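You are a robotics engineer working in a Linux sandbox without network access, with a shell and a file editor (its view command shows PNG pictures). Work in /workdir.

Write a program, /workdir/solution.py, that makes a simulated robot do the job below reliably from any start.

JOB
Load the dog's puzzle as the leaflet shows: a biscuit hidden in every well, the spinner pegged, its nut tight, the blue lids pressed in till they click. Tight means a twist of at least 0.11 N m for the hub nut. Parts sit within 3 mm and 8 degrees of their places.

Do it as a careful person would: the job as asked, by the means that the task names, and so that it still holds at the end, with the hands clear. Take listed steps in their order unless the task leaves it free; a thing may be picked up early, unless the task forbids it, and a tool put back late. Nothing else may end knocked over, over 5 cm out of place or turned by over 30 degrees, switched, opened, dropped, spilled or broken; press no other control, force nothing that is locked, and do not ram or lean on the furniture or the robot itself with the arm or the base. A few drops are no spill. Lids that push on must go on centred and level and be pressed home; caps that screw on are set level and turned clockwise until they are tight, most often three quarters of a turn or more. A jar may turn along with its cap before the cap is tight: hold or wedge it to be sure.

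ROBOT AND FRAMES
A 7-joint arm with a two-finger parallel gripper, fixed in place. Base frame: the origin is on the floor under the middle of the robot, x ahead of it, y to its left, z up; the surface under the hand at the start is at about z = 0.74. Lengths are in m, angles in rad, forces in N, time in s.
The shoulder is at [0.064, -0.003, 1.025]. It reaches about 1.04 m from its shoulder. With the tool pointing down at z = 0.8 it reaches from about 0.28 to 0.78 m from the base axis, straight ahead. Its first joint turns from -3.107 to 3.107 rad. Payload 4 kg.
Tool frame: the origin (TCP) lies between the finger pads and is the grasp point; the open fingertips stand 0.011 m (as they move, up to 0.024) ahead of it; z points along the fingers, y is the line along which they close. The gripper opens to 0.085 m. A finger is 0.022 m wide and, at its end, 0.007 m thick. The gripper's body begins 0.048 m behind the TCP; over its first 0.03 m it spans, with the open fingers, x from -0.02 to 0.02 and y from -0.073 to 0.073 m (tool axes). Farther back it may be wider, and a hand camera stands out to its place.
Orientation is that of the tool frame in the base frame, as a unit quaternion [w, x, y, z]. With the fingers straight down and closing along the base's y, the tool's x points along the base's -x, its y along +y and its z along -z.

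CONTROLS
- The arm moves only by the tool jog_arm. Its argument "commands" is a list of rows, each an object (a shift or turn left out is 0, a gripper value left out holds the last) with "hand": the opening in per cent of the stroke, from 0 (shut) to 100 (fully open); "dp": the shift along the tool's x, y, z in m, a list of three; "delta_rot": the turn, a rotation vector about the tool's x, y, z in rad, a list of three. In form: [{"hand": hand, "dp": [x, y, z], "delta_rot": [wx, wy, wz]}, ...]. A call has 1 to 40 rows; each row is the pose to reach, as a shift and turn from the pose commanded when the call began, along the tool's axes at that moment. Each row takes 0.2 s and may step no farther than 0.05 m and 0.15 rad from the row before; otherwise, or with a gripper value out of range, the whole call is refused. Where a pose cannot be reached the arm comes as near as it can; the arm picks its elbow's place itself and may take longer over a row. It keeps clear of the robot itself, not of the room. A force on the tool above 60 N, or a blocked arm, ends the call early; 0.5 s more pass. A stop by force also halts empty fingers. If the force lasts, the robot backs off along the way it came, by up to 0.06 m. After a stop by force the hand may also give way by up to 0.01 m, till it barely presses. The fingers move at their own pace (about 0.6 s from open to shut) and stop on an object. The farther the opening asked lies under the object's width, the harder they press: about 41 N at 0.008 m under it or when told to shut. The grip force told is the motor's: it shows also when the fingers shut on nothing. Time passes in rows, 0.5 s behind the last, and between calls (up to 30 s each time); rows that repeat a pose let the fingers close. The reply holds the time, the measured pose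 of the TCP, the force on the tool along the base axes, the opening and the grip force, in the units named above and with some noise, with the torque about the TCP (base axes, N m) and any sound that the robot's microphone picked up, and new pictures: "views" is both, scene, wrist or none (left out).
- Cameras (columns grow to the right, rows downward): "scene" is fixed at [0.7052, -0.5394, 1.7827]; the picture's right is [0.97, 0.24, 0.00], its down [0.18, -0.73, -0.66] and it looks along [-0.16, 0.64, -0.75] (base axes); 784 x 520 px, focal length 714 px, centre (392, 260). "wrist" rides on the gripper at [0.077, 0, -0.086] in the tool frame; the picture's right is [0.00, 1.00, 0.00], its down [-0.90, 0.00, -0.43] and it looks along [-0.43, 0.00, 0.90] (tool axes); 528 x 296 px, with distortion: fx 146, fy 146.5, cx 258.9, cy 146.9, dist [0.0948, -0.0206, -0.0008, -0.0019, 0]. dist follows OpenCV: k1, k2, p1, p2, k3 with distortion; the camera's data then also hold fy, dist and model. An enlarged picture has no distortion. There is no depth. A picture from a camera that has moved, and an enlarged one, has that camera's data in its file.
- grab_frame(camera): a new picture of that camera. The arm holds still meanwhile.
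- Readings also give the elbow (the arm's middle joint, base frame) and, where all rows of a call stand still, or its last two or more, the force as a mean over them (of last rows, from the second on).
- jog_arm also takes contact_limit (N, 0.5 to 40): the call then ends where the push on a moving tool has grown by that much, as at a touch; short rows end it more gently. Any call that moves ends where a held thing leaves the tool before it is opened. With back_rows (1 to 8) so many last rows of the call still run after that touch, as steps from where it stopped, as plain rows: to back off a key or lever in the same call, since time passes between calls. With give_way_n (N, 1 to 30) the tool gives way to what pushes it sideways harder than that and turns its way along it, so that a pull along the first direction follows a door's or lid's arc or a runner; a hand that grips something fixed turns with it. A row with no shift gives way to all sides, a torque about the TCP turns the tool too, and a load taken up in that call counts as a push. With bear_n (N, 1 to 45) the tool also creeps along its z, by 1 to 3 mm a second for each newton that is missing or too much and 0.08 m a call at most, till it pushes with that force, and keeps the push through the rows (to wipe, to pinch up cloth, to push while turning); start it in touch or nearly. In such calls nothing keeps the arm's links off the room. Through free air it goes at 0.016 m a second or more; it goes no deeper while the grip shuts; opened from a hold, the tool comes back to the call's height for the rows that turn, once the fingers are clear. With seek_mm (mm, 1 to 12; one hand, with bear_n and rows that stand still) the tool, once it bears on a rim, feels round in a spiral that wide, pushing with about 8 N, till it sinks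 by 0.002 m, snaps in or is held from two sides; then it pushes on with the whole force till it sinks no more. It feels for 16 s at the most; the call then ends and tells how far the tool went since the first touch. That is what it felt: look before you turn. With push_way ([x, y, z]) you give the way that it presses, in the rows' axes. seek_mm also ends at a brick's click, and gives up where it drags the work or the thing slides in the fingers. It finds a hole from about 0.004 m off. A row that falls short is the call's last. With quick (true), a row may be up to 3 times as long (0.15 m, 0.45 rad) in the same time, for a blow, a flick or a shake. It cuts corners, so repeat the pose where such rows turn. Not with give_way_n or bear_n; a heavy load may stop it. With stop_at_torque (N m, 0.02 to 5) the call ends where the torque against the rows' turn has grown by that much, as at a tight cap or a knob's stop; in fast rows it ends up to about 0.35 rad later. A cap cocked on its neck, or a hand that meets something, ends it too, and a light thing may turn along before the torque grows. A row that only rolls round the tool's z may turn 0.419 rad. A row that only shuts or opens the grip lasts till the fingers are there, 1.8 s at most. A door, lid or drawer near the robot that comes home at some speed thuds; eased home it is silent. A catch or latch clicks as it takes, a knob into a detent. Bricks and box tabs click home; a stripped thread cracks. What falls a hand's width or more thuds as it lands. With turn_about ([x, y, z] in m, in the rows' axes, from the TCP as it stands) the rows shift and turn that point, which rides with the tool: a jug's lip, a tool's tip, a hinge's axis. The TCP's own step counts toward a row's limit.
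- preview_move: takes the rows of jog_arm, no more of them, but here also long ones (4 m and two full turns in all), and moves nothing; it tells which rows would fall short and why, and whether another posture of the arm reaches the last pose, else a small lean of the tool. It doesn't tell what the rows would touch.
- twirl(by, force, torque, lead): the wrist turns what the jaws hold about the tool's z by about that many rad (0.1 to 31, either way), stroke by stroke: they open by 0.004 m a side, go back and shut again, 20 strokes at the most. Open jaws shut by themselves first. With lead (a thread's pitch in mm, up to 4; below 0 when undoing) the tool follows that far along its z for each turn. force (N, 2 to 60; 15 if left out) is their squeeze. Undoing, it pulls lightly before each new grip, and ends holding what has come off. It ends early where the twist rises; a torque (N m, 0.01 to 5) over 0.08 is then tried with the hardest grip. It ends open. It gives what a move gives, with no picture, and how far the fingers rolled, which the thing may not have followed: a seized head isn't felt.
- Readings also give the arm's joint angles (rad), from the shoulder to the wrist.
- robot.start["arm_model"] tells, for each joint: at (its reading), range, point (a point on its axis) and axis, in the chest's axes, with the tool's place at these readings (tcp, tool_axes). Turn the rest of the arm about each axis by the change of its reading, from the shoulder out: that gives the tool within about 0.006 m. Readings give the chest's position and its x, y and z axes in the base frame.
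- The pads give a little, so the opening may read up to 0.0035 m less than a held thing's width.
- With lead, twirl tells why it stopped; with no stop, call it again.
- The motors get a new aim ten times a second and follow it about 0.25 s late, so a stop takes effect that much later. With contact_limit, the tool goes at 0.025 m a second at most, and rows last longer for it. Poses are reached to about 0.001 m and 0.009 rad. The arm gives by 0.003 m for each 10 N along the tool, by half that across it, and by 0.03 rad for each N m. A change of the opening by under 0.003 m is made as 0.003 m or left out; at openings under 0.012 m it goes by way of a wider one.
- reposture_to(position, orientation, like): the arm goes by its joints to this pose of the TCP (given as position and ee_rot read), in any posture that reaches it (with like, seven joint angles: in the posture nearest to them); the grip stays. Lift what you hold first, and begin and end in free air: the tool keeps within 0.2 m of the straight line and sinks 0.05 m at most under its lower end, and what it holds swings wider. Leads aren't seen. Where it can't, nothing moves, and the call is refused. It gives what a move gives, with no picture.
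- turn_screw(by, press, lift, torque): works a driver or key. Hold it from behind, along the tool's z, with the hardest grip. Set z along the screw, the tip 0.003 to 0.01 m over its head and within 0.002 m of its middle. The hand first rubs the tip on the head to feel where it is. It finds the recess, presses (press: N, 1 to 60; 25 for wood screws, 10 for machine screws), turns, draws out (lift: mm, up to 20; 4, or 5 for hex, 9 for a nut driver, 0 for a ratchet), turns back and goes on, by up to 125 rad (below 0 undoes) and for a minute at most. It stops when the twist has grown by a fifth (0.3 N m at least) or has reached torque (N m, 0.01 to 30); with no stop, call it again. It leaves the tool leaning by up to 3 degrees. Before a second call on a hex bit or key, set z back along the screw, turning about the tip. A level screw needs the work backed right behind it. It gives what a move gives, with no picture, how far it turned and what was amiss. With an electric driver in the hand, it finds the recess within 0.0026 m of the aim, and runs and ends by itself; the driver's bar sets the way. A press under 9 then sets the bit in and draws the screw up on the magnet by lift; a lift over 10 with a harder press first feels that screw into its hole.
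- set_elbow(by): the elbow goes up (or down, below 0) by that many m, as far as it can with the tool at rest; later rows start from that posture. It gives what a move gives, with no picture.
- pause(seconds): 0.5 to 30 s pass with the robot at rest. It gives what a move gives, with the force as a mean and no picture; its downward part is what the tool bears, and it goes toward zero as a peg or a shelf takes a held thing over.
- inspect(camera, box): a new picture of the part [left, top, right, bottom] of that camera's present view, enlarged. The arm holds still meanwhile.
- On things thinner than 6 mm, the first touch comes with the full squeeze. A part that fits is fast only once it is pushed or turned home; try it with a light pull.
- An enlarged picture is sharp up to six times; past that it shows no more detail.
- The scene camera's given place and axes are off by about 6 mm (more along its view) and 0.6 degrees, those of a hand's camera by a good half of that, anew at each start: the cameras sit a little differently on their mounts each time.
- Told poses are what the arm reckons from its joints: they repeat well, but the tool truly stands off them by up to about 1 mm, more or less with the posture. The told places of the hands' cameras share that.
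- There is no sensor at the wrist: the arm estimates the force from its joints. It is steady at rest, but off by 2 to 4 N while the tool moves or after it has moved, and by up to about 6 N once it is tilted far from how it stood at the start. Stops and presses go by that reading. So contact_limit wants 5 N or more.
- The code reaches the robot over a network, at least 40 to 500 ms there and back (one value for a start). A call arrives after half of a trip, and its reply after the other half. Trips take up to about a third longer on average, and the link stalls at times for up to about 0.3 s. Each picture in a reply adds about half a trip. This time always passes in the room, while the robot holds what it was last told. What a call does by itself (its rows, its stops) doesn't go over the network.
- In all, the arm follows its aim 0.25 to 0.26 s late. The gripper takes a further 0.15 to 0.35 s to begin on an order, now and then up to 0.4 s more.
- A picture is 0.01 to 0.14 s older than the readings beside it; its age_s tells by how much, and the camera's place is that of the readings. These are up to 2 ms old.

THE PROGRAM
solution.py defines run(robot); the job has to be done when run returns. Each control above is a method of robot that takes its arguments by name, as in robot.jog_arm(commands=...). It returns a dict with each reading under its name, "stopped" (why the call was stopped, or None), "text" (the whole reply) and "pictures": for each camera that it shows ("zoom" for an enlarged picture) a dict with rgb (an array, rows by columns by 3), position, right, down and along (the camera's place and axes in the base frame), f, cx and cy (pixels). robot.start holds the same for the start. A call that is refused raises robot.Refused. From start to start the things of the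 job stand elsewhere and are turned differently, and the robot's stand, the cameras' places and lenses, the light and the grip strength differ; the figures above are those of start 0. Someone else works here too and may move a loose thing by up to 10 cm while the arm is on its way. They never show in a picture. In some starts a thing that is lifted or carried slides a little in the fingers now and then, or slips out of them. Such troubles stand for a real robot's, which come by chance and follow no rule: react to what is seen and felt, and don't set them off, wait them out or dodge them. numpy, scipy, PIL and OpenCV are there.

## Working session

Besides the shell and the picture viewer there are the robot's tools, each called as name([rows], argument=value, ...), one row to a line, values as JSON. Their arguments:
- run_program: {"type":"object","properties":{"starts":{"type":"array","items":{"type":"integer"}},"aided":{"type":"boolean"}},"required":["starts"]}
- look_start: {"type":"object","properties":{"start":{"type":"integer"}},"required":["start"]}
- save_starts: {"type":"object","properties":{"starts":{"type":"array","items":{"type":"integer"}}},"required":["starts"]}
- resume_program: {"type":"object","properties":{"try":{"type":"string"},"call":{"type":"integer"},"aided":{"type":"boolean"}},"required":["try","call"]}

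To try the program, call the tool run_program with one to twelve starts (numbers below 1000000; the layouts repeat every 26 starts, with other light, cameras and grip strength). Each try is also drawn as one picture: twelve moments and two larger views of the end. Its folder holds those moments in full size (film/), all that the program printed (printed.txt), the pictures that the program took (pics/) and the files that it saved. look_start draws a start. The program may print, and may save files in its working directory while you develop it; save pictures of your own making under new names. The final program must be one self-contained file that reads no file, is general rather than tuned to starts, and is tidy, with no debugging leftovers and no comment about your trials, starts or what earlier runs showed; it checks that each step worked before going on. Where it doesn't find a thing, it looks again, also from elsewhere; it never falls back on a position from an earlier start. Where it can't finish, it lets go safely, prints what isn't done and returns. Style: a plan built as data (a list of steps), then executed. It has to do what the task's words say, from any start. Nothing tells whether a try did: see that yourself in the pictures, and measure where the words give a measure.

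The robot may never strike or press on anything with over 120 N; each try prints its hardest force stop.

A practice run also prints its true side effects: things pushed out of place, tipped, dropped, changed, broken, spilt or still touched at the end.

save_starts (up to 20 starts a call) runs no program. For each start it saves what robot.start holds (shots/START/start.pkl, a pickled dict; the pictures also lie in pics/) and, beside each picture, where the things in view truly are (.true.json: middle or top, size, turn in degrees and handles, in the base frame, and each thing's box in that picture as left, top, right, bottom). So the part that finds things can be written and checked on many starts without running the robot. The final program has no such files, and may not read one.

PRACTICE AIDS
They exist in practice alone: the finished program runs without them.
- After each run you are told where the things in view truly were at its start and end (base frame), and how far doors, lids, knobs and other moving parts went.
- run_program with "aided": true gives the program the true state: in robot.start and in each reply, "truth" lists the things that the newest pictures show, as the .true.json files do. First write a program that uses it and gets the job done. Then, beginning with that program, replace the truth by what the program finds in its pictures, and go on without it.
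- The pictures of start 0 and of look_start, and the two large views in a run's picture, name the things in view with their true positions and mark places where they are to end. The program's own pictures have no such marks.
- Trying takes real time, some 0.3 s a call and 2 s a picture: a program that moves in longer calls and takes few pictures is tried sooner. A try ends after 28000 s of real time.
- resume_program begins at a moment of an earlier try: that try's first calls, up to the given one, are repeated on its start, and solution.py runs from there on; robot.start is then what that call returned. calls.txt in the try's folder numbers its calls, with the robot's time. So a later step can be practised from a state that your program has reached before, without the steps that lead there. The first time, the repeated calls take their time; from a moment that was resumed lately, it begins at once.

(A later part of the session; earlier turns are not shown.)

```bash
cd /workdir && cat src/36_room* src/40_arm* src/45_plan*
```

```text
# ------------------------------------------------------------------------------------------------------ obstacles

REDNESS, LIGHTNESS = (1, -1, 0), (0.4, 0.4, 0.2)


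def outside(*beyond):
    """The distance from a body, given how far a point lies beyond each of its bounds; below zero inside."""
    return norm(np.clip(beyond, 0, None), axis=0) + np.max(beyond, axis=0).clip(None, 0)


@dataclass
class Slab:
    """A wall, or a card that leans back. Its frame stands in the middle of its foot, with x pointing out of it."""
    foot: np.ndarray
    half_length: float
    slope: float

    def distances(self, points):
        x, y, z = apply(inv(self.foot), points).T
        ahead, beside = x * np.sin(self.slope) + z * np.cos(self.slope), abs(y) - self.half_length
        return outside(ahead, beside)

    def solid(self):
        back, top = -0.3 * np.cos(self.slope), 0.3 * np.sin(self.slope)
        return apply(self.foot, [(x, y, z) for x, z in ((0, 0), (back, top)) for y in (-self.half_length, self.half_length)])


def slope_of(views, foot, half_length):
    """The slope at which the pictures agree on what is printed behind a foot line; upright where they never do."""
    along, up = np.meshgrid(np.arange(-half_length, half_length, 3 * MM), np.arange(0.02, 0.17, 3 * MM))
    lights = [np.where(view.hidden(), np.nan, view.channel(LIGHTNESS)) for view in views]
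    best = (0.45, np.pi / 2)
    for slope in np.radians(np.arange(40, 85, 1.5)):
        points = apply(foot, np.stack([-up * np.cos(slope), along, up * np.sin(slope)], axis=-1))
        faces = [sample(light, view.project(points)) for view, light in zip(views, lights)]
        faces = [face - ndimage.gaussian_filter(face, 3, truncate=2) for face in faces]
        pairs = np.hstack([np.array([a.ravel(), b.ravel()]) for a, b in combinations(faces, 2)])
        pairs = pairs[:, np.isfinite(pairs).all(axis=0)]
        if pairs.shape[1] > 500 and pairs.std() > 0.04:
            best = max(best, (np.corrcoef(pairs)[0, 1], slope))
    return best[1]


def find_slabs(views, board):
    """Walls and cards, from the long straight lines at which the table gives way to something pale in all pictures."""
    table = board[2, 3] - BOARD_THICKNESS
    grid = Grid(board[:3, 3], 0.66, 3 * MM)
    tops = [[np.where(grid.seen(view, table, [board_solid(board)]), grid.warp(view, view.channel(tint), table), np.nan)
             .astype(np.float32) for tint in (REDNESS, LIGHTNESS)] for view in views]
    middle = (grid.size - 1) / 2
    lines = []
    for degrees in np.arange(0, 360):
        turn = cv2.getRotationMatrix2D((middle, middle), float(degrees), 1)
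        steps = []
        for top in tops:
            red, light = (cv2.warpAffine(image, turn, image.shape, flags=cv2.INTER_NEAREST, borderValue=np.nan) for image in top)
            steps.append(np.minimum(np.roll(red, -2, 1) - np.roll(red, 2, 1), np.roll(light, 5, 1) - np.roll(light, -5, 1) + 0.05))
        step = np.nan_to_num(np.fmin.reduce(steps)).clip(0, 0.2)[:, :int(middle)]
        step[:, :6] = 0
        column = step.sum(axis=0).argmax()
        rows = ndimage.binary_closing(ndimage.binary_opening(step[:, column] > 0.07, np.ones(4)), np.ones(25))
        runs, count = ndimage.label(rows)
        if count:
            run = np.flatnonzero(runs == np.bincount(runs)[1:].argmax() + 1)
            offset = (np.array([column, run.mean(), middle]) - middle) * grid.cell
            foot = pose([*board[:2, 3], table], (0, 0, np.radians(degrees))) @ pose(offset)
            lines.append((step[run, column].sum(), foot, len(run) * grid.cell / 2))
    slabs = []
    for _, foot, half_length in sorted(lines, key=lambda found: -found[0]):
        if half_length > 0.13 and all(slab.distances(foot[None, :3, 3])[0] > 0.03 for slab in slabs):
            slope = slope_of(views, foot, half_length)
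            slabs.append(Slab(foot, half_length + (0.015 if slope < np.pi / 2 else 0.2), slope))
    return slabs


def find_jars(views, board):
    """Open jars as (x, y, radius, top), from their pale rims, which line up in the pictures at the right height."""
    table = board[2, 3] - BOARD_THICKNESS
    grid = Grid(board[:3, 3], 0.66, 3 * MM)
    distance = np.hypot(*np.mgrid[-15:16, -15:16]) * grid.cell
    on, off = (np.exp(-((abs(distance - 0.024) - away) / 0.003) ** 2) for away in (0, 0.009))
    ring = on / on.sum() - off / off.sum()
    levels = table + np.arange(0.08, 0.15, 0.004)
    scores = []
    for level in levels:
        ridges = [cv2.morphologyEx(grid.warp(view, view.channel((-0.3, 0, 1)), level, None), cv2.MORPH_TOPHAT, np.ones((5, 5)))
                  .clip(0, 0.15) * grid.seen(view, level) for view in views]
        scores.append(np.sort([cv2.filter2D(ridge, -1, ring) for ridge in ridges], axis=0)[-2])
    best, level = np.max(scores, axis=0), levels[np.argmax(scores, axis=0)]
    peaks = (best == ndimage.maximum_filter(best, 31)) & (best > 0.05)
    return [(x, y, 0.036, top + 0.005) for (x, y), top in zip(grid.xy[peaks], level[peaks])]


# ------------------------------------------------------------------------------------------------------------ arm

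SHOULDER = np.array([0.06, 0.0, 1.025])
UPPER_ARM, FOREARM, HAND_LENGTH = 0.4208, 0.3143, 0.3095
STROKE = 0.085
JOINT_LOWS = np.array([-3.0, -2.1, -3.0, 0.15, -3.0, 0.2, -2.85])
JOINT_HIGHS = np.array([3.0, 2.1, 3.0, 2.45, 3.0, 1.98, 2.85])
CAMERA_MOUNT = pose((0.0768, 0, -0.0863)) @ pitch(-0.4448) @ spin(np.pi / 2)


def azimuth(place):
    return np.arctan2(place[1] - SHOULDER[1], place[0] - SHOULDER[0])


def radius_of(place):
    return norm(place[:2] - SHOULDER[:2])


def posture(tool, slack=0.0):
    """The joint angles for this pose of the tool, with the elbow up; None if it is out of reach."""
    wrist = tool[:3, 3] - HAND_LENGTH * tool[:3, 2] - SHOULDER
    bend = (wrist @ wrist - UPPER_ARM ** 2 - FOREARM ** 2) / (2 * UPPER_ARM * FOREARM)
    if abs(bend) >= 1:
        return None
    base, elbow = np.arctan2(wrist[1], wrist[0]), np.arccos(bend)
    lift = np.arctan2(norm(wrist[:2]), wrist[2]) - np.arctan2(FOREARM * np.sin(elbow), UPPER_ARM + FOREARM * bend)
    hand = (spin(base) @ pitch(lift + elbow)).T @ tool
    joints = np.array([base, lift, 0, elbow, -np.arctan2(hand[1, 2], hand[0, 2]), np.arccos(np.clip(hand[2, 2], -1, 1)),
                       np.arctan2(hand[2, 1], hand[2, 0])])
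    return joints if (joints > JOINT_LOWS - slack).all() and (joints < JOINT_HIGHS + slack).all() else None


def tool_at(joints):
    frame = pose(SHOULDER, (0, 0, joints[0]))
    for (bend, twist), length in zip(joints[1:].reshape(3, 2), (UPPER_ARM, FOREARM, HAND_LENGTH)):
        frame = frame @ pitch(bend) @ pose(length * UP, -twist * UP)
    return frame @ spin(np.pi)


def line(start, end, step, turn_step=0.12):
    """Poses on the straight way from start to end, without the start."""
    way = inv(start) @ end
    turn = turn_of(way)
    count = int(np.ceil(max(norm(way[:3, 3]) / step, norm(turn) / turn_step, 1)))
    return [start @ pose(way[:3, 3] * share, turn * share) for share in np.arange(1, count + 1) / count]


class Arm:
    """The robot's controls in terms of poses. It keeps the pose last commanded (aim) and the one read (tool)."""

    def __init__(self, robot):
        self.robot = robot
        self.lens = robot.start['pictures']['wrist']
        self.mount = Mount(CAMERA_MOUNT)
        self.clicks = 0
        self.note(robot.start)
        self.aim = self.tool

    def note(self, reply):
        w, x, y, z = reply['ee_rot']
        self.tool = pose(reply['position'], Rotation.from_quat([x, y, z, w]).as_rotvec())
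        self.joints = np.array(reply['joint angles'])
        self.gap = reply['finger_gap']
        self.force = np.array(reply['force'])
        self.stopped = reply['stopped']
        self.text = reply['text']
        self.clicks += any(line.startswith('heard') and ('snap' in line or 'click' in line) for line in self.text.splitlines())

    def jog(self, poses, gap=None, **options):
        """Runs through these poses; returns whether it got to the end."""
        for first in range(0, len(poses), 40):
            steps = [inv(self.aim) @ p for p in poses[first:first + 40]]
            rows = [{'dp': step[:3, 3].tolist(), 'delta_rot': turn_of(step).tolist()} for step in steps]
            if gap is not None:
                rows = [{**row, 'hand': float(np.clip(100 * gap / STROKE, 0, 100))} for row in rows]
            self.note(self.robot.jog_arm(commands=rows, **options))
            self.aim = self.tool if self.stopped else self.aim @ steps[-1]
            if self.stopped:
                return False
        return True

    def move(self, target, step=0.02, gap=None, **options):
        return self.jog(line(self.aim, target, step) + [target] * 2, gap, **options)

    def bear(self, force, poses=()):
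        """Goes down till it pushes with this force, and runs through the poses while it does."""
        self.jog([*poses] or [self.aim] * 2, bear_n=force, push_way=(-self.aim[2, :3]).tolist())
        self.aim = shifted(self.aim, UP * (self.tool - self.aim)[2, 3])

    def open_to(self, gap):
        self.jog([self.aim] * 3, gap)

    def swing(self, target, like=None):
        """Goes to a pose by the joints."""
        x, y, z, w = Rotation.from_matrix(target[:3, :3]).as_quat()
        like = posture(target) if like is None else like
        self.note(self.robot.reposture_to(position=target[:3, 3].tolist(), orientation=[w, x, y, z], like=like.tolist()))
        self.aim = self.tool if self.stopped else target
        return not self.stopped

    def twirl(self, **options):
        self.note(self.robot.twirl(**options))
        self.aim = self.tool

    def rest(self, seconds=0.5):
        self.note(self.robot.pause(seconds=seconds))

    def look(self, points=None, most_zoom=5.0):
        """An enlarged picture of the hand's camera that takes in these points, or all that it sees."""
        size = np.array(self.lens['rgb'].shape[1::-1], float)
        middle, zoom = size / 2, 1.0
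        if points is not None:
            seen = apply(inv(self.tool @ self.mount.frame), points)
            rays = np.c_[np.clip(seen[:, :2] / np.maximum(seen[:, 2:], 0.01), -1.6, 1.6), np.ones(len(seen))]
            lens = np.array([[self.lens['f'], 0, self.lens['cx']], [0, self.lens['fy'], self.lens['cy']], [0, 0, 1]])
            pixels = cv2.projectPoints(rays, np.zeros(3), np.zeros(3), lens, np.asarray(self.lens['dist']))[0][:, 0]
            low, high = pixels.min(axis=0).clip(0, size), pixels.max(axis=0).clip(0, size)
            middle, zoom = (low + high) / 2, np.clip((size / (high - low + 1)).min(), 1, most_zoom)
        half = size / zoom / 2
        middle = middle.clip(half, size - half)
        box = np.r_[middle - half, middle + half].round().astype(int).tolist()
        picture = self.robot.inspect(camera='wrist', box=box)['pictures']['zoom']
        carrier = told_camera(picture) @ inv(CAMERA_MOUNT)
        carrier[:3, 3] = self.tool[:3, 3]
        return View(picture, self.mount, carrier, [apply(carrier, solid) for solid in hand_solids(self.gap)])


# ------------------------------------------------------------------------------------------------- ways and grips

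TRAVEL = 0.085          # how high over the table parts are carried: above all that the board may hold
PLAY = 6 * MM           # between each open finger and the part
LEANS = np.r_[0, np.arange(-0.75, -0.1, 0.15), np.arange(0.15, 1.0, 0.1)]
YAWS = np.arange(36) * np.pi / 18


class Room:
    """What is known to stand on the table."""

    def __init__(self, board):
        middle = board[:3, 3]
        outward = heading(azimuth(middle))
        self.board = board
        self.place = board if board[:3, 1] @ outward > 0 else board @ spin(np.pi)       # y points away from the robot
        self.home = middle - max(0.12, radius_of(middle) - 0.5) * outward + 0.297 * UP  # in free air
        self.slabs, self.jars, self.loose = [], [], []
        self.seated = {}    # for each seat, the part in it, in the board's frame
        self.free = []      # spots from which parts were taken, each with a cost for the doubt that it is flat

    @property
    def table(self):
        return self.board[2, 3] - BOARD_THICKNESS

    def parts_in_board(self):
        return [part.moved(self.board) for part in self.seated.values()]

    def level_under(self, part):
        """The height of what a part stands on: the table's or the board's if it is near that."""
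        levels = np.array([self.table, self.board[2, 3]])
        level = levels[abs(levels - part.bottom()).argmin()]
        return level if abs(level - part.bottom()) < 3 * MM else max(part.bottom(), self.table)

    def big_solids(self):
        jars = [lathe((r / MM, self.table / MM), (r / MM, top / MM)) + (x, y, 0) for x, y, r, top in self.jars]
        return [board_solid(self.board)] + [slab.solid() for slab in self.slabs] + jars

    def posts(self, without):
        """Upright cylinders (x, y, radius, top) round the jars, the stud and the parts, with a margin."""
        solids = [apply(self.board, STUD_SOLID)]
        for part in self.loose + self.parts_in_board():
            if without is None or not part.is_at(without):
                solids += part.solids()
        posts = [(x, y, radius + 8 * MM, top + 8 * MM) for x, y, radius, top in self.jars]
        for solid in solids:
            middle = solid.mean(axis=0)[:2]
            posts.append((*middle, norm(solid[:, :2] - middle, axis=1).max() + 2 * MM, solid[:, 2].max() + 2 * MM))
        return posts

    def clearance(self, tools, balls, without=None, floor=0.0):
        """For each pose of the tool, how far the balls that it carries keep from everything and from a floor."""
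        points = np.concatenate([apply(tool, balls[:, :3]) for tool in tools])
        radii = np.tile(balls[:, 3], len(tools))
        x, y, z = apply(inv(self.board), points).T
        distances = [outside(abs(x) - BOARD_HALF[0], abs(y) - BOARD_HALF[1], z) - 2 * MM]
        distances += [slab.distances(points) - 8 * MM for slab in self.slabs]
        distances += [outside(norm(points[:, :2] - (x, y), axis=1) - radius, points[:, 2] - top)
                      for x, y, radius, top in self.posts(without)]
        distances.append(points[:, 2] - self.table - np.where(radii > 0.02, max(floor, 0.02), floor or -1))
        return (np.min(distances, axis=0) - radii).reshape(len(tools), -1).min(axis=1)

    def rise(self, frame):
        """The way straight up that takes a part from this pose to the height for travel."""
        return UP * max(self.table + TRAVEL - frame[2, 3], 0.015)

    def costs(self, tools, gap, rise, without=None):
        """How awkward it is to work at each of these poses and to rise from it; infinite where it can't be done."""
        clearance = self.clearance(tools, hand_balls(gap), without)
        costs = np.where(clearance < 0, np.inf, (1 - clearance.clip(0, 0.012) / 0.012) ** 2)
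        for index in np.flatnonzero(clearance >= 0):
            costs[index] += strain(tools[index], rise)
        return costs


def strain(tool, rise):
    """How awkward this pose and the way up from it are for the arm."""
    low, high = posture(tool), posture(shifted(tool, rise))
    if low is None or high is None or abs(low - high).max() > 1:
        return np.inf
    lean = np.pi - tilt_of(tool)
    return 3 * lean ** 2 + 4 * max(0, 0.7 - high[3]) ** 2 + 0.02 * low[6] ** 2 + max(0, abs(low[6]) - 2.3) ** 2


def lean_on(hold):
    """How far the fingers lean against the axis of a part that they hold like this."""
    return np.pi - tilt_of(hold)


def grip_at(part, yaw, lean):
    """The tool's pose for gripping a part: the low corners of the pads reach down as far as is safe."""
    kind, tilt = part.kind, tilt_of(part.pose)
    spot = apply(part.pose, kind.waist * UP)
    spot[2] = max(part.bottom() + 3 * MM, spot[2] - kind.waist + kind.grip_floor)
    if kind is BISCUIT and 0.13 < tilt < 1.3:
        spot[2] = part.bottom() + 7 * MM
    across = -7 * MM * np.clip(lean / 0.35, -1, 1)
    spot[2] += (11 * MM - abs(across)) * abs(np.sin(lean))
    return tool_pose(spot, yaw, lean) @ pose((-across, 0, -fingertip(kind.width)))


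def grip_yaws(part):
    """The directions in which the pads lie flat on the part."""
    if np.sin(tilt_of(part.pose)) < 0.13:
        return YAWS
    return np.arctan2(part.pose[1, 2], part.pose[0, 2]) + np.array([0, np.pi, -0.2, 0.2, np.pi - 0.2, np.pi + 0.2])


def best_seating(room, held, seat):
    """The cost and the tool's pose of the best way to bring a held part to a seat."""
    kind = held.kind
    if lean_on(held.pose) > kind.most_lean or (kind is NUT and norm(held.pose[:2, 3]) > 2 * MM):
        return np.inf, None
    yaws = np.arange(4) * np.pi / 2 if kind is SLIDER else YAWS
    tips = (0, -0.3, 0.3) if kind is BISCUIT else (0,)
    about = pose(held.middle())
    tools = [seat @ spin(yaw) @ inv(held.pose) @ about @ pitch(tip) @ inv(about) for tip in tips for yaw in yaws]
    costs = room.costs(tools, kind.width + PLAY, room.rise(seat)) + np.repeat(np.abs(tips) * 5, len(yaws))
    if kind is SPINNER:
        costs[1:] += 1.5
    return costs.min(), tools[costs.argmin()]


def best_grip(room, part, seat=None, leans=LEANS):
    """The cost and the tool's pose of the best grip on a part that is to go to a seat, if need be by way of a new grip."""
    tools = [grip_at(part, yaw, lean) for lean in leans for yaw in grip_yaws(part)]
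    costs = room.costs(tools, part.kind.width + 2 * PLAY, room.rise(part.pose), part)
    best, known = (np.inf, None), {}
    for index in np.argsort(costs):
        if costs[index] >= best[0]:
            break
        held = part.moved(inv(tools[index]))
        alike = index if part.kind in (SPINNER, SLIDER) else tuple(held.pose[:3, 2].round(2))
        if alike not in known:
            known[alike] = 0 if seat is None else min(best_seating(room, held, seat)[0], 8 + 8 * lean_on(held.pose) ** 2)
        cost = costs[index] + known[alike] + 10 * abs(held.pose[1, 2])
        if cost < best[0]:
            best = (cost, tools[index])
    return best


def best_rest(room, held):
    """The tool's pose that stands a held part on a free spot as upright as can be, where it is easy to grip again."""
    balls, best = np.vstack([hand_balls(held.kind.width + PLAY), held_balls(held)]), (np.inf, None)
    for spot, doubt in room.free:
        turns = [tool_pose((0, 0, 0), yaw, lean) for lean in LEANS for yaw in YAWS[::3]]
        parts = [held.moved(turn) for turn in turns]
        tools = [shifted(turn, spot - (*part.middle()[:2], part.bottom())) for turn, part in zip(turns, parts)]
        costs = room.costs(tools, held.kind.width + PLAY, room.rise(pose(spot))) + doubt
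        costs += 20 * np.array([tilt_of(part.pose) for part in parts])
        costs += 3 * min(best_grip(room, resting(held.kind, spot, spot[2]), leans=[0])[0], 3)
        costs[[lowest_of(tool, balls) < spot[2] - 2.5 * MM for tool in tools]] = np.inf
        costs[room.clearance(tools, held_balls(held)) < 0] = np.inf
        if costs.min() < best[0]:
            best = (costs.min(), tools[costs.argmin()])
    return best[1]


def held_balls(held):
    """Balls that cover a part in the hand."""
    if held is None:
        return np.zeros((0, 4))
    points = np.vstack([solid[::4] for solid in held.solids()])
    return np.c_[points, np.full(len(points), 2 * MM)]


def lowest_of(tool, balls):
    return (apply(tool, balls[:, :3])[:, 2] - balls[:, 3]).min()


def sweep(start, end):
    """The tool's poses on the way from one posture to another."""
    count = int(np.ceil(abs(end - start) @ (40, 40, 20, 30, 15, 15, 9))) + 1
    return [tool_at(start + (end - start) * share) for share in np.arange(1, count + 1) / count]


def find_way(room, start, goal, balls):
    """Postures that lead from one pose of the tool to another clear of everything, as low as that can be done."""
    ends = [posture(start, slack=0.3), posture(goal)]
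    if ends[0] is None or ends[1] is None:
        raise Trouble('the place is out of reach')
    nodes = list(ends)
    for tool, joints in zip((start, goal), ends):
        inward = -heading(azimuth(tool[:3, 3]))
        nodes += [posture(shifted(tool, rise * UP + back * inward))
                  for rise, back in ((0.04, 0), (0.04, 0.03), (0.11, 0.03), (0.11, 0.12), (0.2, 0.1))]
        nodes.append(posture(tool_pose(room.home, azimuth(room.home) + np.clip(joints[6], -2.8, 2.8))))
    nodes = [node for node in nodes if node is not None]
    floor = TRAVEL - 0.015
    least = min(4 * MM, room.clearance([start, goal], balls, floor=floor).min() - 1 * MM)
    lengths = np.array([[0.3 + norm((a - b) * (1, 1, 1, 1, 0.4, 0.4, 0.2)) for a in nodes] for b in nodes])
    while True:
        totals, before = dijkstra(lengths, indices=0, return_predecessors=True)
        if not np.isfinite(totals[1]):
            raise Trouble('there is no clear way')
        way = [1]
        while way[0]:
            way.insert(0, before[way[0]])
        legs = [sweep(nodes[a], nodes[b]) for a, b in zip(way, way[1:])]
        blocked = [index for index, leg in enumerate(legs) if room.clearance(leg, balls, floor=floor).min() < least]
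        if not blocked:
            return [nodes[index] for index in way[1:]]
        for index in blocked:
            lengths[way[index], way[index + 1]] = np.inf


def vantage(room, point, height, yaws, lean):
    """A pose in free air that has the hand's camera this high over a point, or as near to that as can be."""
    options = []
    for share in np.arange(0, 1.01, 0.1):
        place = np.r_[(1 - share) * point[:2] + share * room.home[:2], point[2] + height]
        for yaw in yaws:
            tool = tool_pose(place, yaw, lean)
            options.append((share, shifted(tool, place - (tool @ CAMERA_MOUNT)[:3, 3])))
    shares, tools = zip(*options)
    costs = room.costs(tools, STROKE, 0 * UP) + 3 * np.array(shares)
    return tools[costs.argmin()]
```

```bash
cd /workdir && sed -n 1,290p src/50_job*
```

```text
# ------------------------------------------------------------------------------------------------------------ job

# The hand's turn, its height over the board and its lean.
CALIBRATION = ((2.6, 0.16, 0), (1.4, 0.11, 0), (0, 0.13, 0), (0, 0.12, 0.35), (-1.4, 0.11, 0), (-2.6, 0.16, 0))
# The camera's places (along the table, across it), its height, the hand's turns to choose from, and its lean.
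SURVEYS = ((((-0.17, -0.24), (0, -0.16), (0.17, -0.24)), 0.43, (0,), 0.45),
           (((0.26, -0.06), (0, -0.12), (-0.26, -0.06)), 0.36, (-2.4, 2.4, np.pi), 0.25),
           (((-0.27, -0.14), (0, -0.25), (0.27, -0.14)), 0.36, (0,), 0.45))
TOUCH = 7               # N; the least push that the arm tells from its own noise
DIP = 1.3               # mm; a part that gets this much lower than on the rim has gone in
GIVE = 0.3 * MM         # how far the arm gives for each newton
NUT_TORQUE = 0.18       # N m; well over the 0.11 that counts as tight


@dataclass(frozen=True, eq=False)
class Seat:
    """Where a part belongs, in the board's frame and in mm."""
    kind: Kind
    spot: tuple
    level: float            # of its underside when it is home
    entry: float            # of its underside where it meets the rim
    let_go: float           # of its underside, at the most, when it is in
    play: float = 0.5       # how far it may be off sideways and still go in
    run_in: float = 0.0     # where along the board it is put in, to be slid home from there

    def pose(self, level=None):
        return pose(np.array([*self.spot, self.level if level is None else level]) * MM)


class Job:
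    """The things that the steps of the plan do."""

    def __init__(self, robot):
        self.arm = Arm(robot)
        self.room = None
        self.held = None            # the part in the fingers, in the tool's frame
        self.grip_gap = 0.0         # the opening at which the fingers last closed; 0 once they have let go
        self.ruled_out = []         # parts that a close look did not confirm
        self.missing = []           # parts that have moved or fallen from there and are still to be looked for
        self.strays = set()         # the kinds of which a part may have fallen into a seat
        self.surveys = 0

    # Moving

    def balls(self):
        return np.vstack([hand_balls(self.arm.gap), held_balls(self.held)])

    def travel(self, goal, gap=None):
        arm = self.arm
        if gap is not None and abs(gap - arm.gap) > 3 * MM:
            arm.open_to(gap)
        if not np.allclose(goal, arm.aim, atol=1 * MM):
            for joints in find_way(self.room, arm.aim, goal, self.balls()):
                if not arm.swing(tool_at(joints), joints):
                    raise Trouble(f'the arm stopped on its way: {arm.stopped}')
            arm.rest()
        self.check_hold()

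    def rise(self):
        """Straight up to the height for travel."""
        arm = self.arm
        wanting = self.room.table + TRAVEL - lowest_of(arm.aim, self.balls())
        if wanting > 5 * MM:
            arm.move(shifted(arm.aim, UP * wanting), 8 * MM)

    def lower(self, target, start):
        """Straight down onto target: briskly to start above it, then by touch. Returns whether nothing was met."""
        arm = self.arm
        if not arm.move(shifted(target, start * UP), 4 * MM, contact_limit=2 * TOUCH):
            return False
        return arm.move(shifted(target, (arm.aim - arm.tool)[:3, 3] * (1, 1, 0)), 1 * MM, contact_limit=TOUCH)

    def go_over(self, point, yaws=YAWS[::3]):
        """Takes the hand's camera over a point for a close look."""
        self.travel(vantage(self.room, np.r_[point[:2], self.room.table], 0.23, yaws, 0.15))

    # Finding the board and the obstacles

    def covers(self):
        """The parts that may hide something of the board."""
        parts = [part for part in self.room.parts_in_board() if part.kind is not BISCUIT]
        parts += [self.held.moved(self.arm.tool)] if self.held else []
        return [solid for part in parts for solid in part.solids()]

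    def look_at_board(self, board):
        return self.arm.look(apply(board, block((-0.155, 0.155), (-0.09, 0.09), [0])))

    def fit_board(self, guess):
        matcher = board_matcher(self.look_at_board(guess), self.covers())
        board, shares = fit_pose([matcher], guess, (0.005, 0.005, 1e-5, 1e-5, 1e-5, 0.05), np.array([4, 2, 1, 1]) * MM)
        return board if shares[0] > 0.6 else None

    def follow_board(self):
        """Measures where the board is now, from here or else from above. Returns whether all is as expected."""
        room, before = self.room, self.room.board
        board = self.fit_board(before)
        if board is not None:
            room.board = board
            return apart(board, before) < 3 * MM
        for roll in (0, 1.5, -1.5):
            self.travel(vantage(room, before[:3, 3] - 0.05 * room.place[:3, 1], 0.27, [azimuth(before[:3, 3]) + roll], 0.4))
            found, _ = search_board(self.arm.look(), before[2, 3], before[:3, 3], 0.3)
            room.board = level_at(found, before[2, 3])
            board = self.fit_board(room.board)
            room.board = before if board is None else board
            if board is not None:
                return False
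        raise Trouble('the board is not to be seen')

    def find_board(self):
        """Finds the board in the scene camera's picture and takes the hand to its near side."""
        arm = self.arm
        picture = arm.robot.grab_frame(camera='scene')['pictures']['scene']
        board, share = search_board(View(picture, Mount(told_camera(picture))), 0.773, (0.3, 0), 0.85)
        if share < 0.3:
            raise Trouble('the board is not to be seen')
        self.room = Room(level_at(board, 0.773))
        home = self.room.home
        raised = shifted(arm.aim, UP * max(0, home[2] - arm.aim[2, 3]))
        arm.jog(line(arm.aim, raised, 0.03) + line(raised, shifted(raised, home - raised[:3, 3]), 0.04), 0)
        arm.swing(tool_pose(home, azimuth(home) + np.clip(arm.joints[6], -2.5, 2.5)))

    def calibrate(self):
        """Fits the camera's place on the hand and the board's pose to pictures of the board from all round."""
        room, views = self.room, []
        middle = room.board[:3, 3]
        place = SHOULDER + heading(azimuth(middle)) * min(radius_of(middle) - 0.07, 0.62)
        side = np.copysign(1, self.arm.joints[6])
        for roll, height, lean in CALIBRATION:
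            self.travel(tool_pose([*place[:2], middle[2] + height], azimuth(middle) + side * roll, lean))
            views.append(self.look_at_board(room.board))
        self.arm.mount.frame = CAMERA_MOUNT
        board, _ = search_board(views[3], middle[2], middle, 0.28)
        board, shares = fit_pose([board_matcher(view) for view in views], board, (0.02, 0.02, 0.003, 0.003, 0.003, 0.1),
                                 np.array([10, 7, 5, 3, 2, 1, 1]) * MM, mount_spreads=(0.005,) * 3 + (0.01,) * 3)
        if shares.min() < 0.7:
            raise Trouble('the pictures of the board do not agree')
        room.board = level_at(board, board[2, 3])

    def map_obstacles(self):
        room, views = self.room, []
        for spot in ((0.16, -0.09), (0, -0.05), (-0.16, -0.09)):
            self.travel(vantage(room, apply(room.place, (*spot, 0)), 0.39, [yaw_of(room.place) + np.pi / 2], 0.45), 0)
            views.append(self.arm.look())
        room.slabs, room.jars = find_slabs(views, room.board), find_jars(views, room.board)

    # Finding the parts

    def note_loose(self, parts):
        room = self.room
        for part in sorted(parts, key=lambda part: -part.share):
            known = room.loose + room.parts_in_board() + (self.ruled_out if part.share < 0.75 else [])
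            if not any(part.is_at(other) for other in known):
                room.loose.append(part)

    def survey(self, kinds=KINDS):
        """Looks the table over, each time from other places, and notes the loose parts."""
        arm, room = self.arm, self.room
        spots, height, turns, lean = SURVEYS[self.surveys % len(SURVEYS)]
        yaws = yaw_of(room.place) + np.pi / 2 + np.array(turns)
        tiles = []
        for spot in spots:
            self.travel(vantage(room, apply(room.place, (*spot, -BOARD_THICKNESS)), height, yaws, lean), 0)
            for u, v in ((-1, -1), (-1, 1), (1, -1), (1, 1)):
                rays = [(-0.04 * u, -0.04 * v - 0.35, 1), (1.08 * u, 0.6 * v - 0.35, 1)]
                tiles.append(arm.look(apply(arm.tool @ CAMERA_MOUNT, rays)))
        grid = Grid(room.place[:3, 3], 0.56, 2 * MM)
        for kind in kinds:
            self.note_loose(find_parts(kind, tiles, grid, room.table, room.big_solids() + self.covers(), self.surveys > 0))
        self.surveys += 1

    def search_near(self, lost):
        """Looks from two sides for a part near where it was lost, on the table or on the board."""
        room, kind, point, views = self.room, lost.kind, np.r_[lost.middle()[:2], self.room.table], []
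        for side in (1, -1):
            yaws = azimuth(point) + side * np.array([0.8, 1.4, 2.0])
            self.travel(vantage(room, point, 0.32, yaws, 0.3), 0)
            views.append(self.arm.look(point + block((-0.16, 0.16), (-0.16, 0.16), [0])))
        self.follow_board()
        grid = Grid(point, 0.22, 2 * MM)
        parts = find_parts(kind, views, grid, room.table, room.big_solids(), True)
        for level in (-8 * MM, 0, 10 * MM):
            found = find_parts(kind, views, Grid(room.board[:3, 3], 0.17, 2 * MM), room.board[2, 3] + level, [], True)
            parts += [part for part in found if (abs(apply(inv(room.board), part.middle())[:2]) < BOARD_HALF).all()]
        self.note_loose(parts)

    def choose(self, kind, seat):
        """The loose part of this kind that is surest and easiest to bring to the seat."""
        while self.missing:
            self.search_near(self.missing.pop())
        if not any(part.kind is kind for part in self.room.loose):
            self.survey([kind])
        parts = [part for part in self.room.loose if part.kind is kind]
        if not parts:
            raise Trouble(f'no {kind.name} is to be seen')
        return min(parts, key=lambda part: min(best_grip(self.room, part, seat)[0], 30) + 30 * max(0, 0.65 - part.share))

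    def lose(self, part, why):
        """Gives up a part as gone from where it was; it will be looked for near there."""
        self.missing.append(part)
        raise Trouble(f'the {part.kind.name} {why}')

    def adopt(self, part, found, views):
        """Puts a close measurement in the place of what was known of a loose part, if it shows that part."""
        newest = refit(found, views[-1:], 1 * MM, 0.1 * MM, 0.002)
        if found.share < 0.6 or newest.share < 0.5 or not has_colour(found, views[-1:]):
            self.room.loose.remove(part)
            self.ruled_out.append(part)
            if part.share > 0.55:
                self.lose(part, 'is not where it was seen')
            raise Trouble(f'what looked like a {part.kind.name} is none')
        part.pose, part.share = found.pose, found.share

    def examine(self, part, seat):
        """Measures a loose part from above the way it is likely to be gripped; from a second side too if in doubt."""
        arm, room, kind = self.arm, self.room, part.kind
        grip = best_grip(room, part, seat)[1]
        if grip is None:
            self.go_over(part.middle())
        else:
            self.travel(shifted(grip, room.rise(part.pose)), kind.width + 2 * PLAY)
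        xy, level = part.middle()[:2], room.level_under(part)
        views = [arm.look(part.surroundings(0.02))]
        found = fit_resting(kind, views, xy, level)
        if found.share > 0.4 and (found.share < 0.7 or not found.upright()):
            self.go_over(found.middle(), yaw_of(arm.aim @ pose(turn=(np.pi, 0, 0))) + np.array([-2, -1.5, -1, 1, 1.5, 2]))
            views.append(arm.look(found.surroundings(0.02)))
            found = fit_resting(kind, views, found.middle()[:2], level)
        self.adopt(part, found, views)
        return views

    def settle(self, part, views):
        """Fits a loose part closely, with a preference for the level of what it stands on."""
        if not part.upright():
            return refit(part, views, 2 * MM, 1 * MM, 0.1)
        guess = part.moved(pose(UP * (self.room.level_under(part) - part.bottom())))
        return refit(guess, views, 2 * MM, 0.3 * MM, 0.002)

    # Gripping and carrying

    def close_on(self, part, grip):
        """Goes down round a part and grips it."""
        arm, kind = self.arm, part.kind
        if not self.lower(grip, 6 * MM):
            if arm.tool[2, 3] > grip[2, 3] + 5 * MM:
                raise Trouble(f'something is in the way at the {kind.name}')
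            arm.move(shifted(arm.aim, 1.5 * MM * UP))
        arm.open_to(kind.width - (5 if kind is BISCUIT else 8) * MM)
        self.grip_gap = arm.gap
        if abs(arm.gap - kind.width + 0.5 * MM) > 3 * MM:
            raise Trouble(f'the fingers did not close on the {kind.name}')

    def pick(self, part, seat):
        arm, room, kind = self.arm, self.room, part.kind
        views = self.examine(part, seat)
        grip = best_grip(room, part, seat)[1]
        if grip is None:
            room.loose.remove(part)
            raise Trouble(f'the {kind.name} can not be gripped where it lies')
        self.travel(shifted(grip, room.rise(part.pose)), kind.width + 2 * PLAY)
        top = np.vstack(part.solids())[:, 2].max()
        near = shifted(grip, UP * (top + 8 * MM - lowest_of(grip, self.balls())))
        if not arm.move(near, 5 * MM, contact_limit=2 * TOUCH):
            raise Trouble(f'something is in the way over the {kind.name}')
        before = part.middle()
        views.append(arm.look(part.surroundings(0.02)))
        self.adopt(part, self.settle(part, views), views)
        self.close_on(part, shifted(grip, part.middle() - before))
        view = arm.look(part.surroundings())
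        found = self.settle(part, [view])
        self.held = (found if found.share > 0.7 else part).moved(inv(view.carrier))
        room.loose.remove(part)
        flat = part.upright() and abs(part.bottom() - room.table) < 2 * MM
        room.free.append((np.r_[part.middle()[:2], part.bottom()], 0 if flat else 5))
        self.rise()
        self.check_hold()

    def check_hold(self):
        if self.held and self.arm.gap < self.grip_gap - 2.5 * MM:
            part, self.held = self.held.moved(self.arm.tool), None
            self.strays.add(part.kind)
            self.lose(part, 'has slipped out of the fingers')

    def measure_held(self):
        """Measures the part in the fingers anew. Returns whether it sits there much as it did."""
        arm, held = self.arm, self.held
        view = arm.look(held.moved(arm.tool).surroundings())
        found = find_slide(held, view)
        slide = inv(held.pose) @ found.pose
        if found.share > 0.55 and (norm(slide[:3, 3]) > 2 * MM or tilt_of(slide) > 0.06):
```

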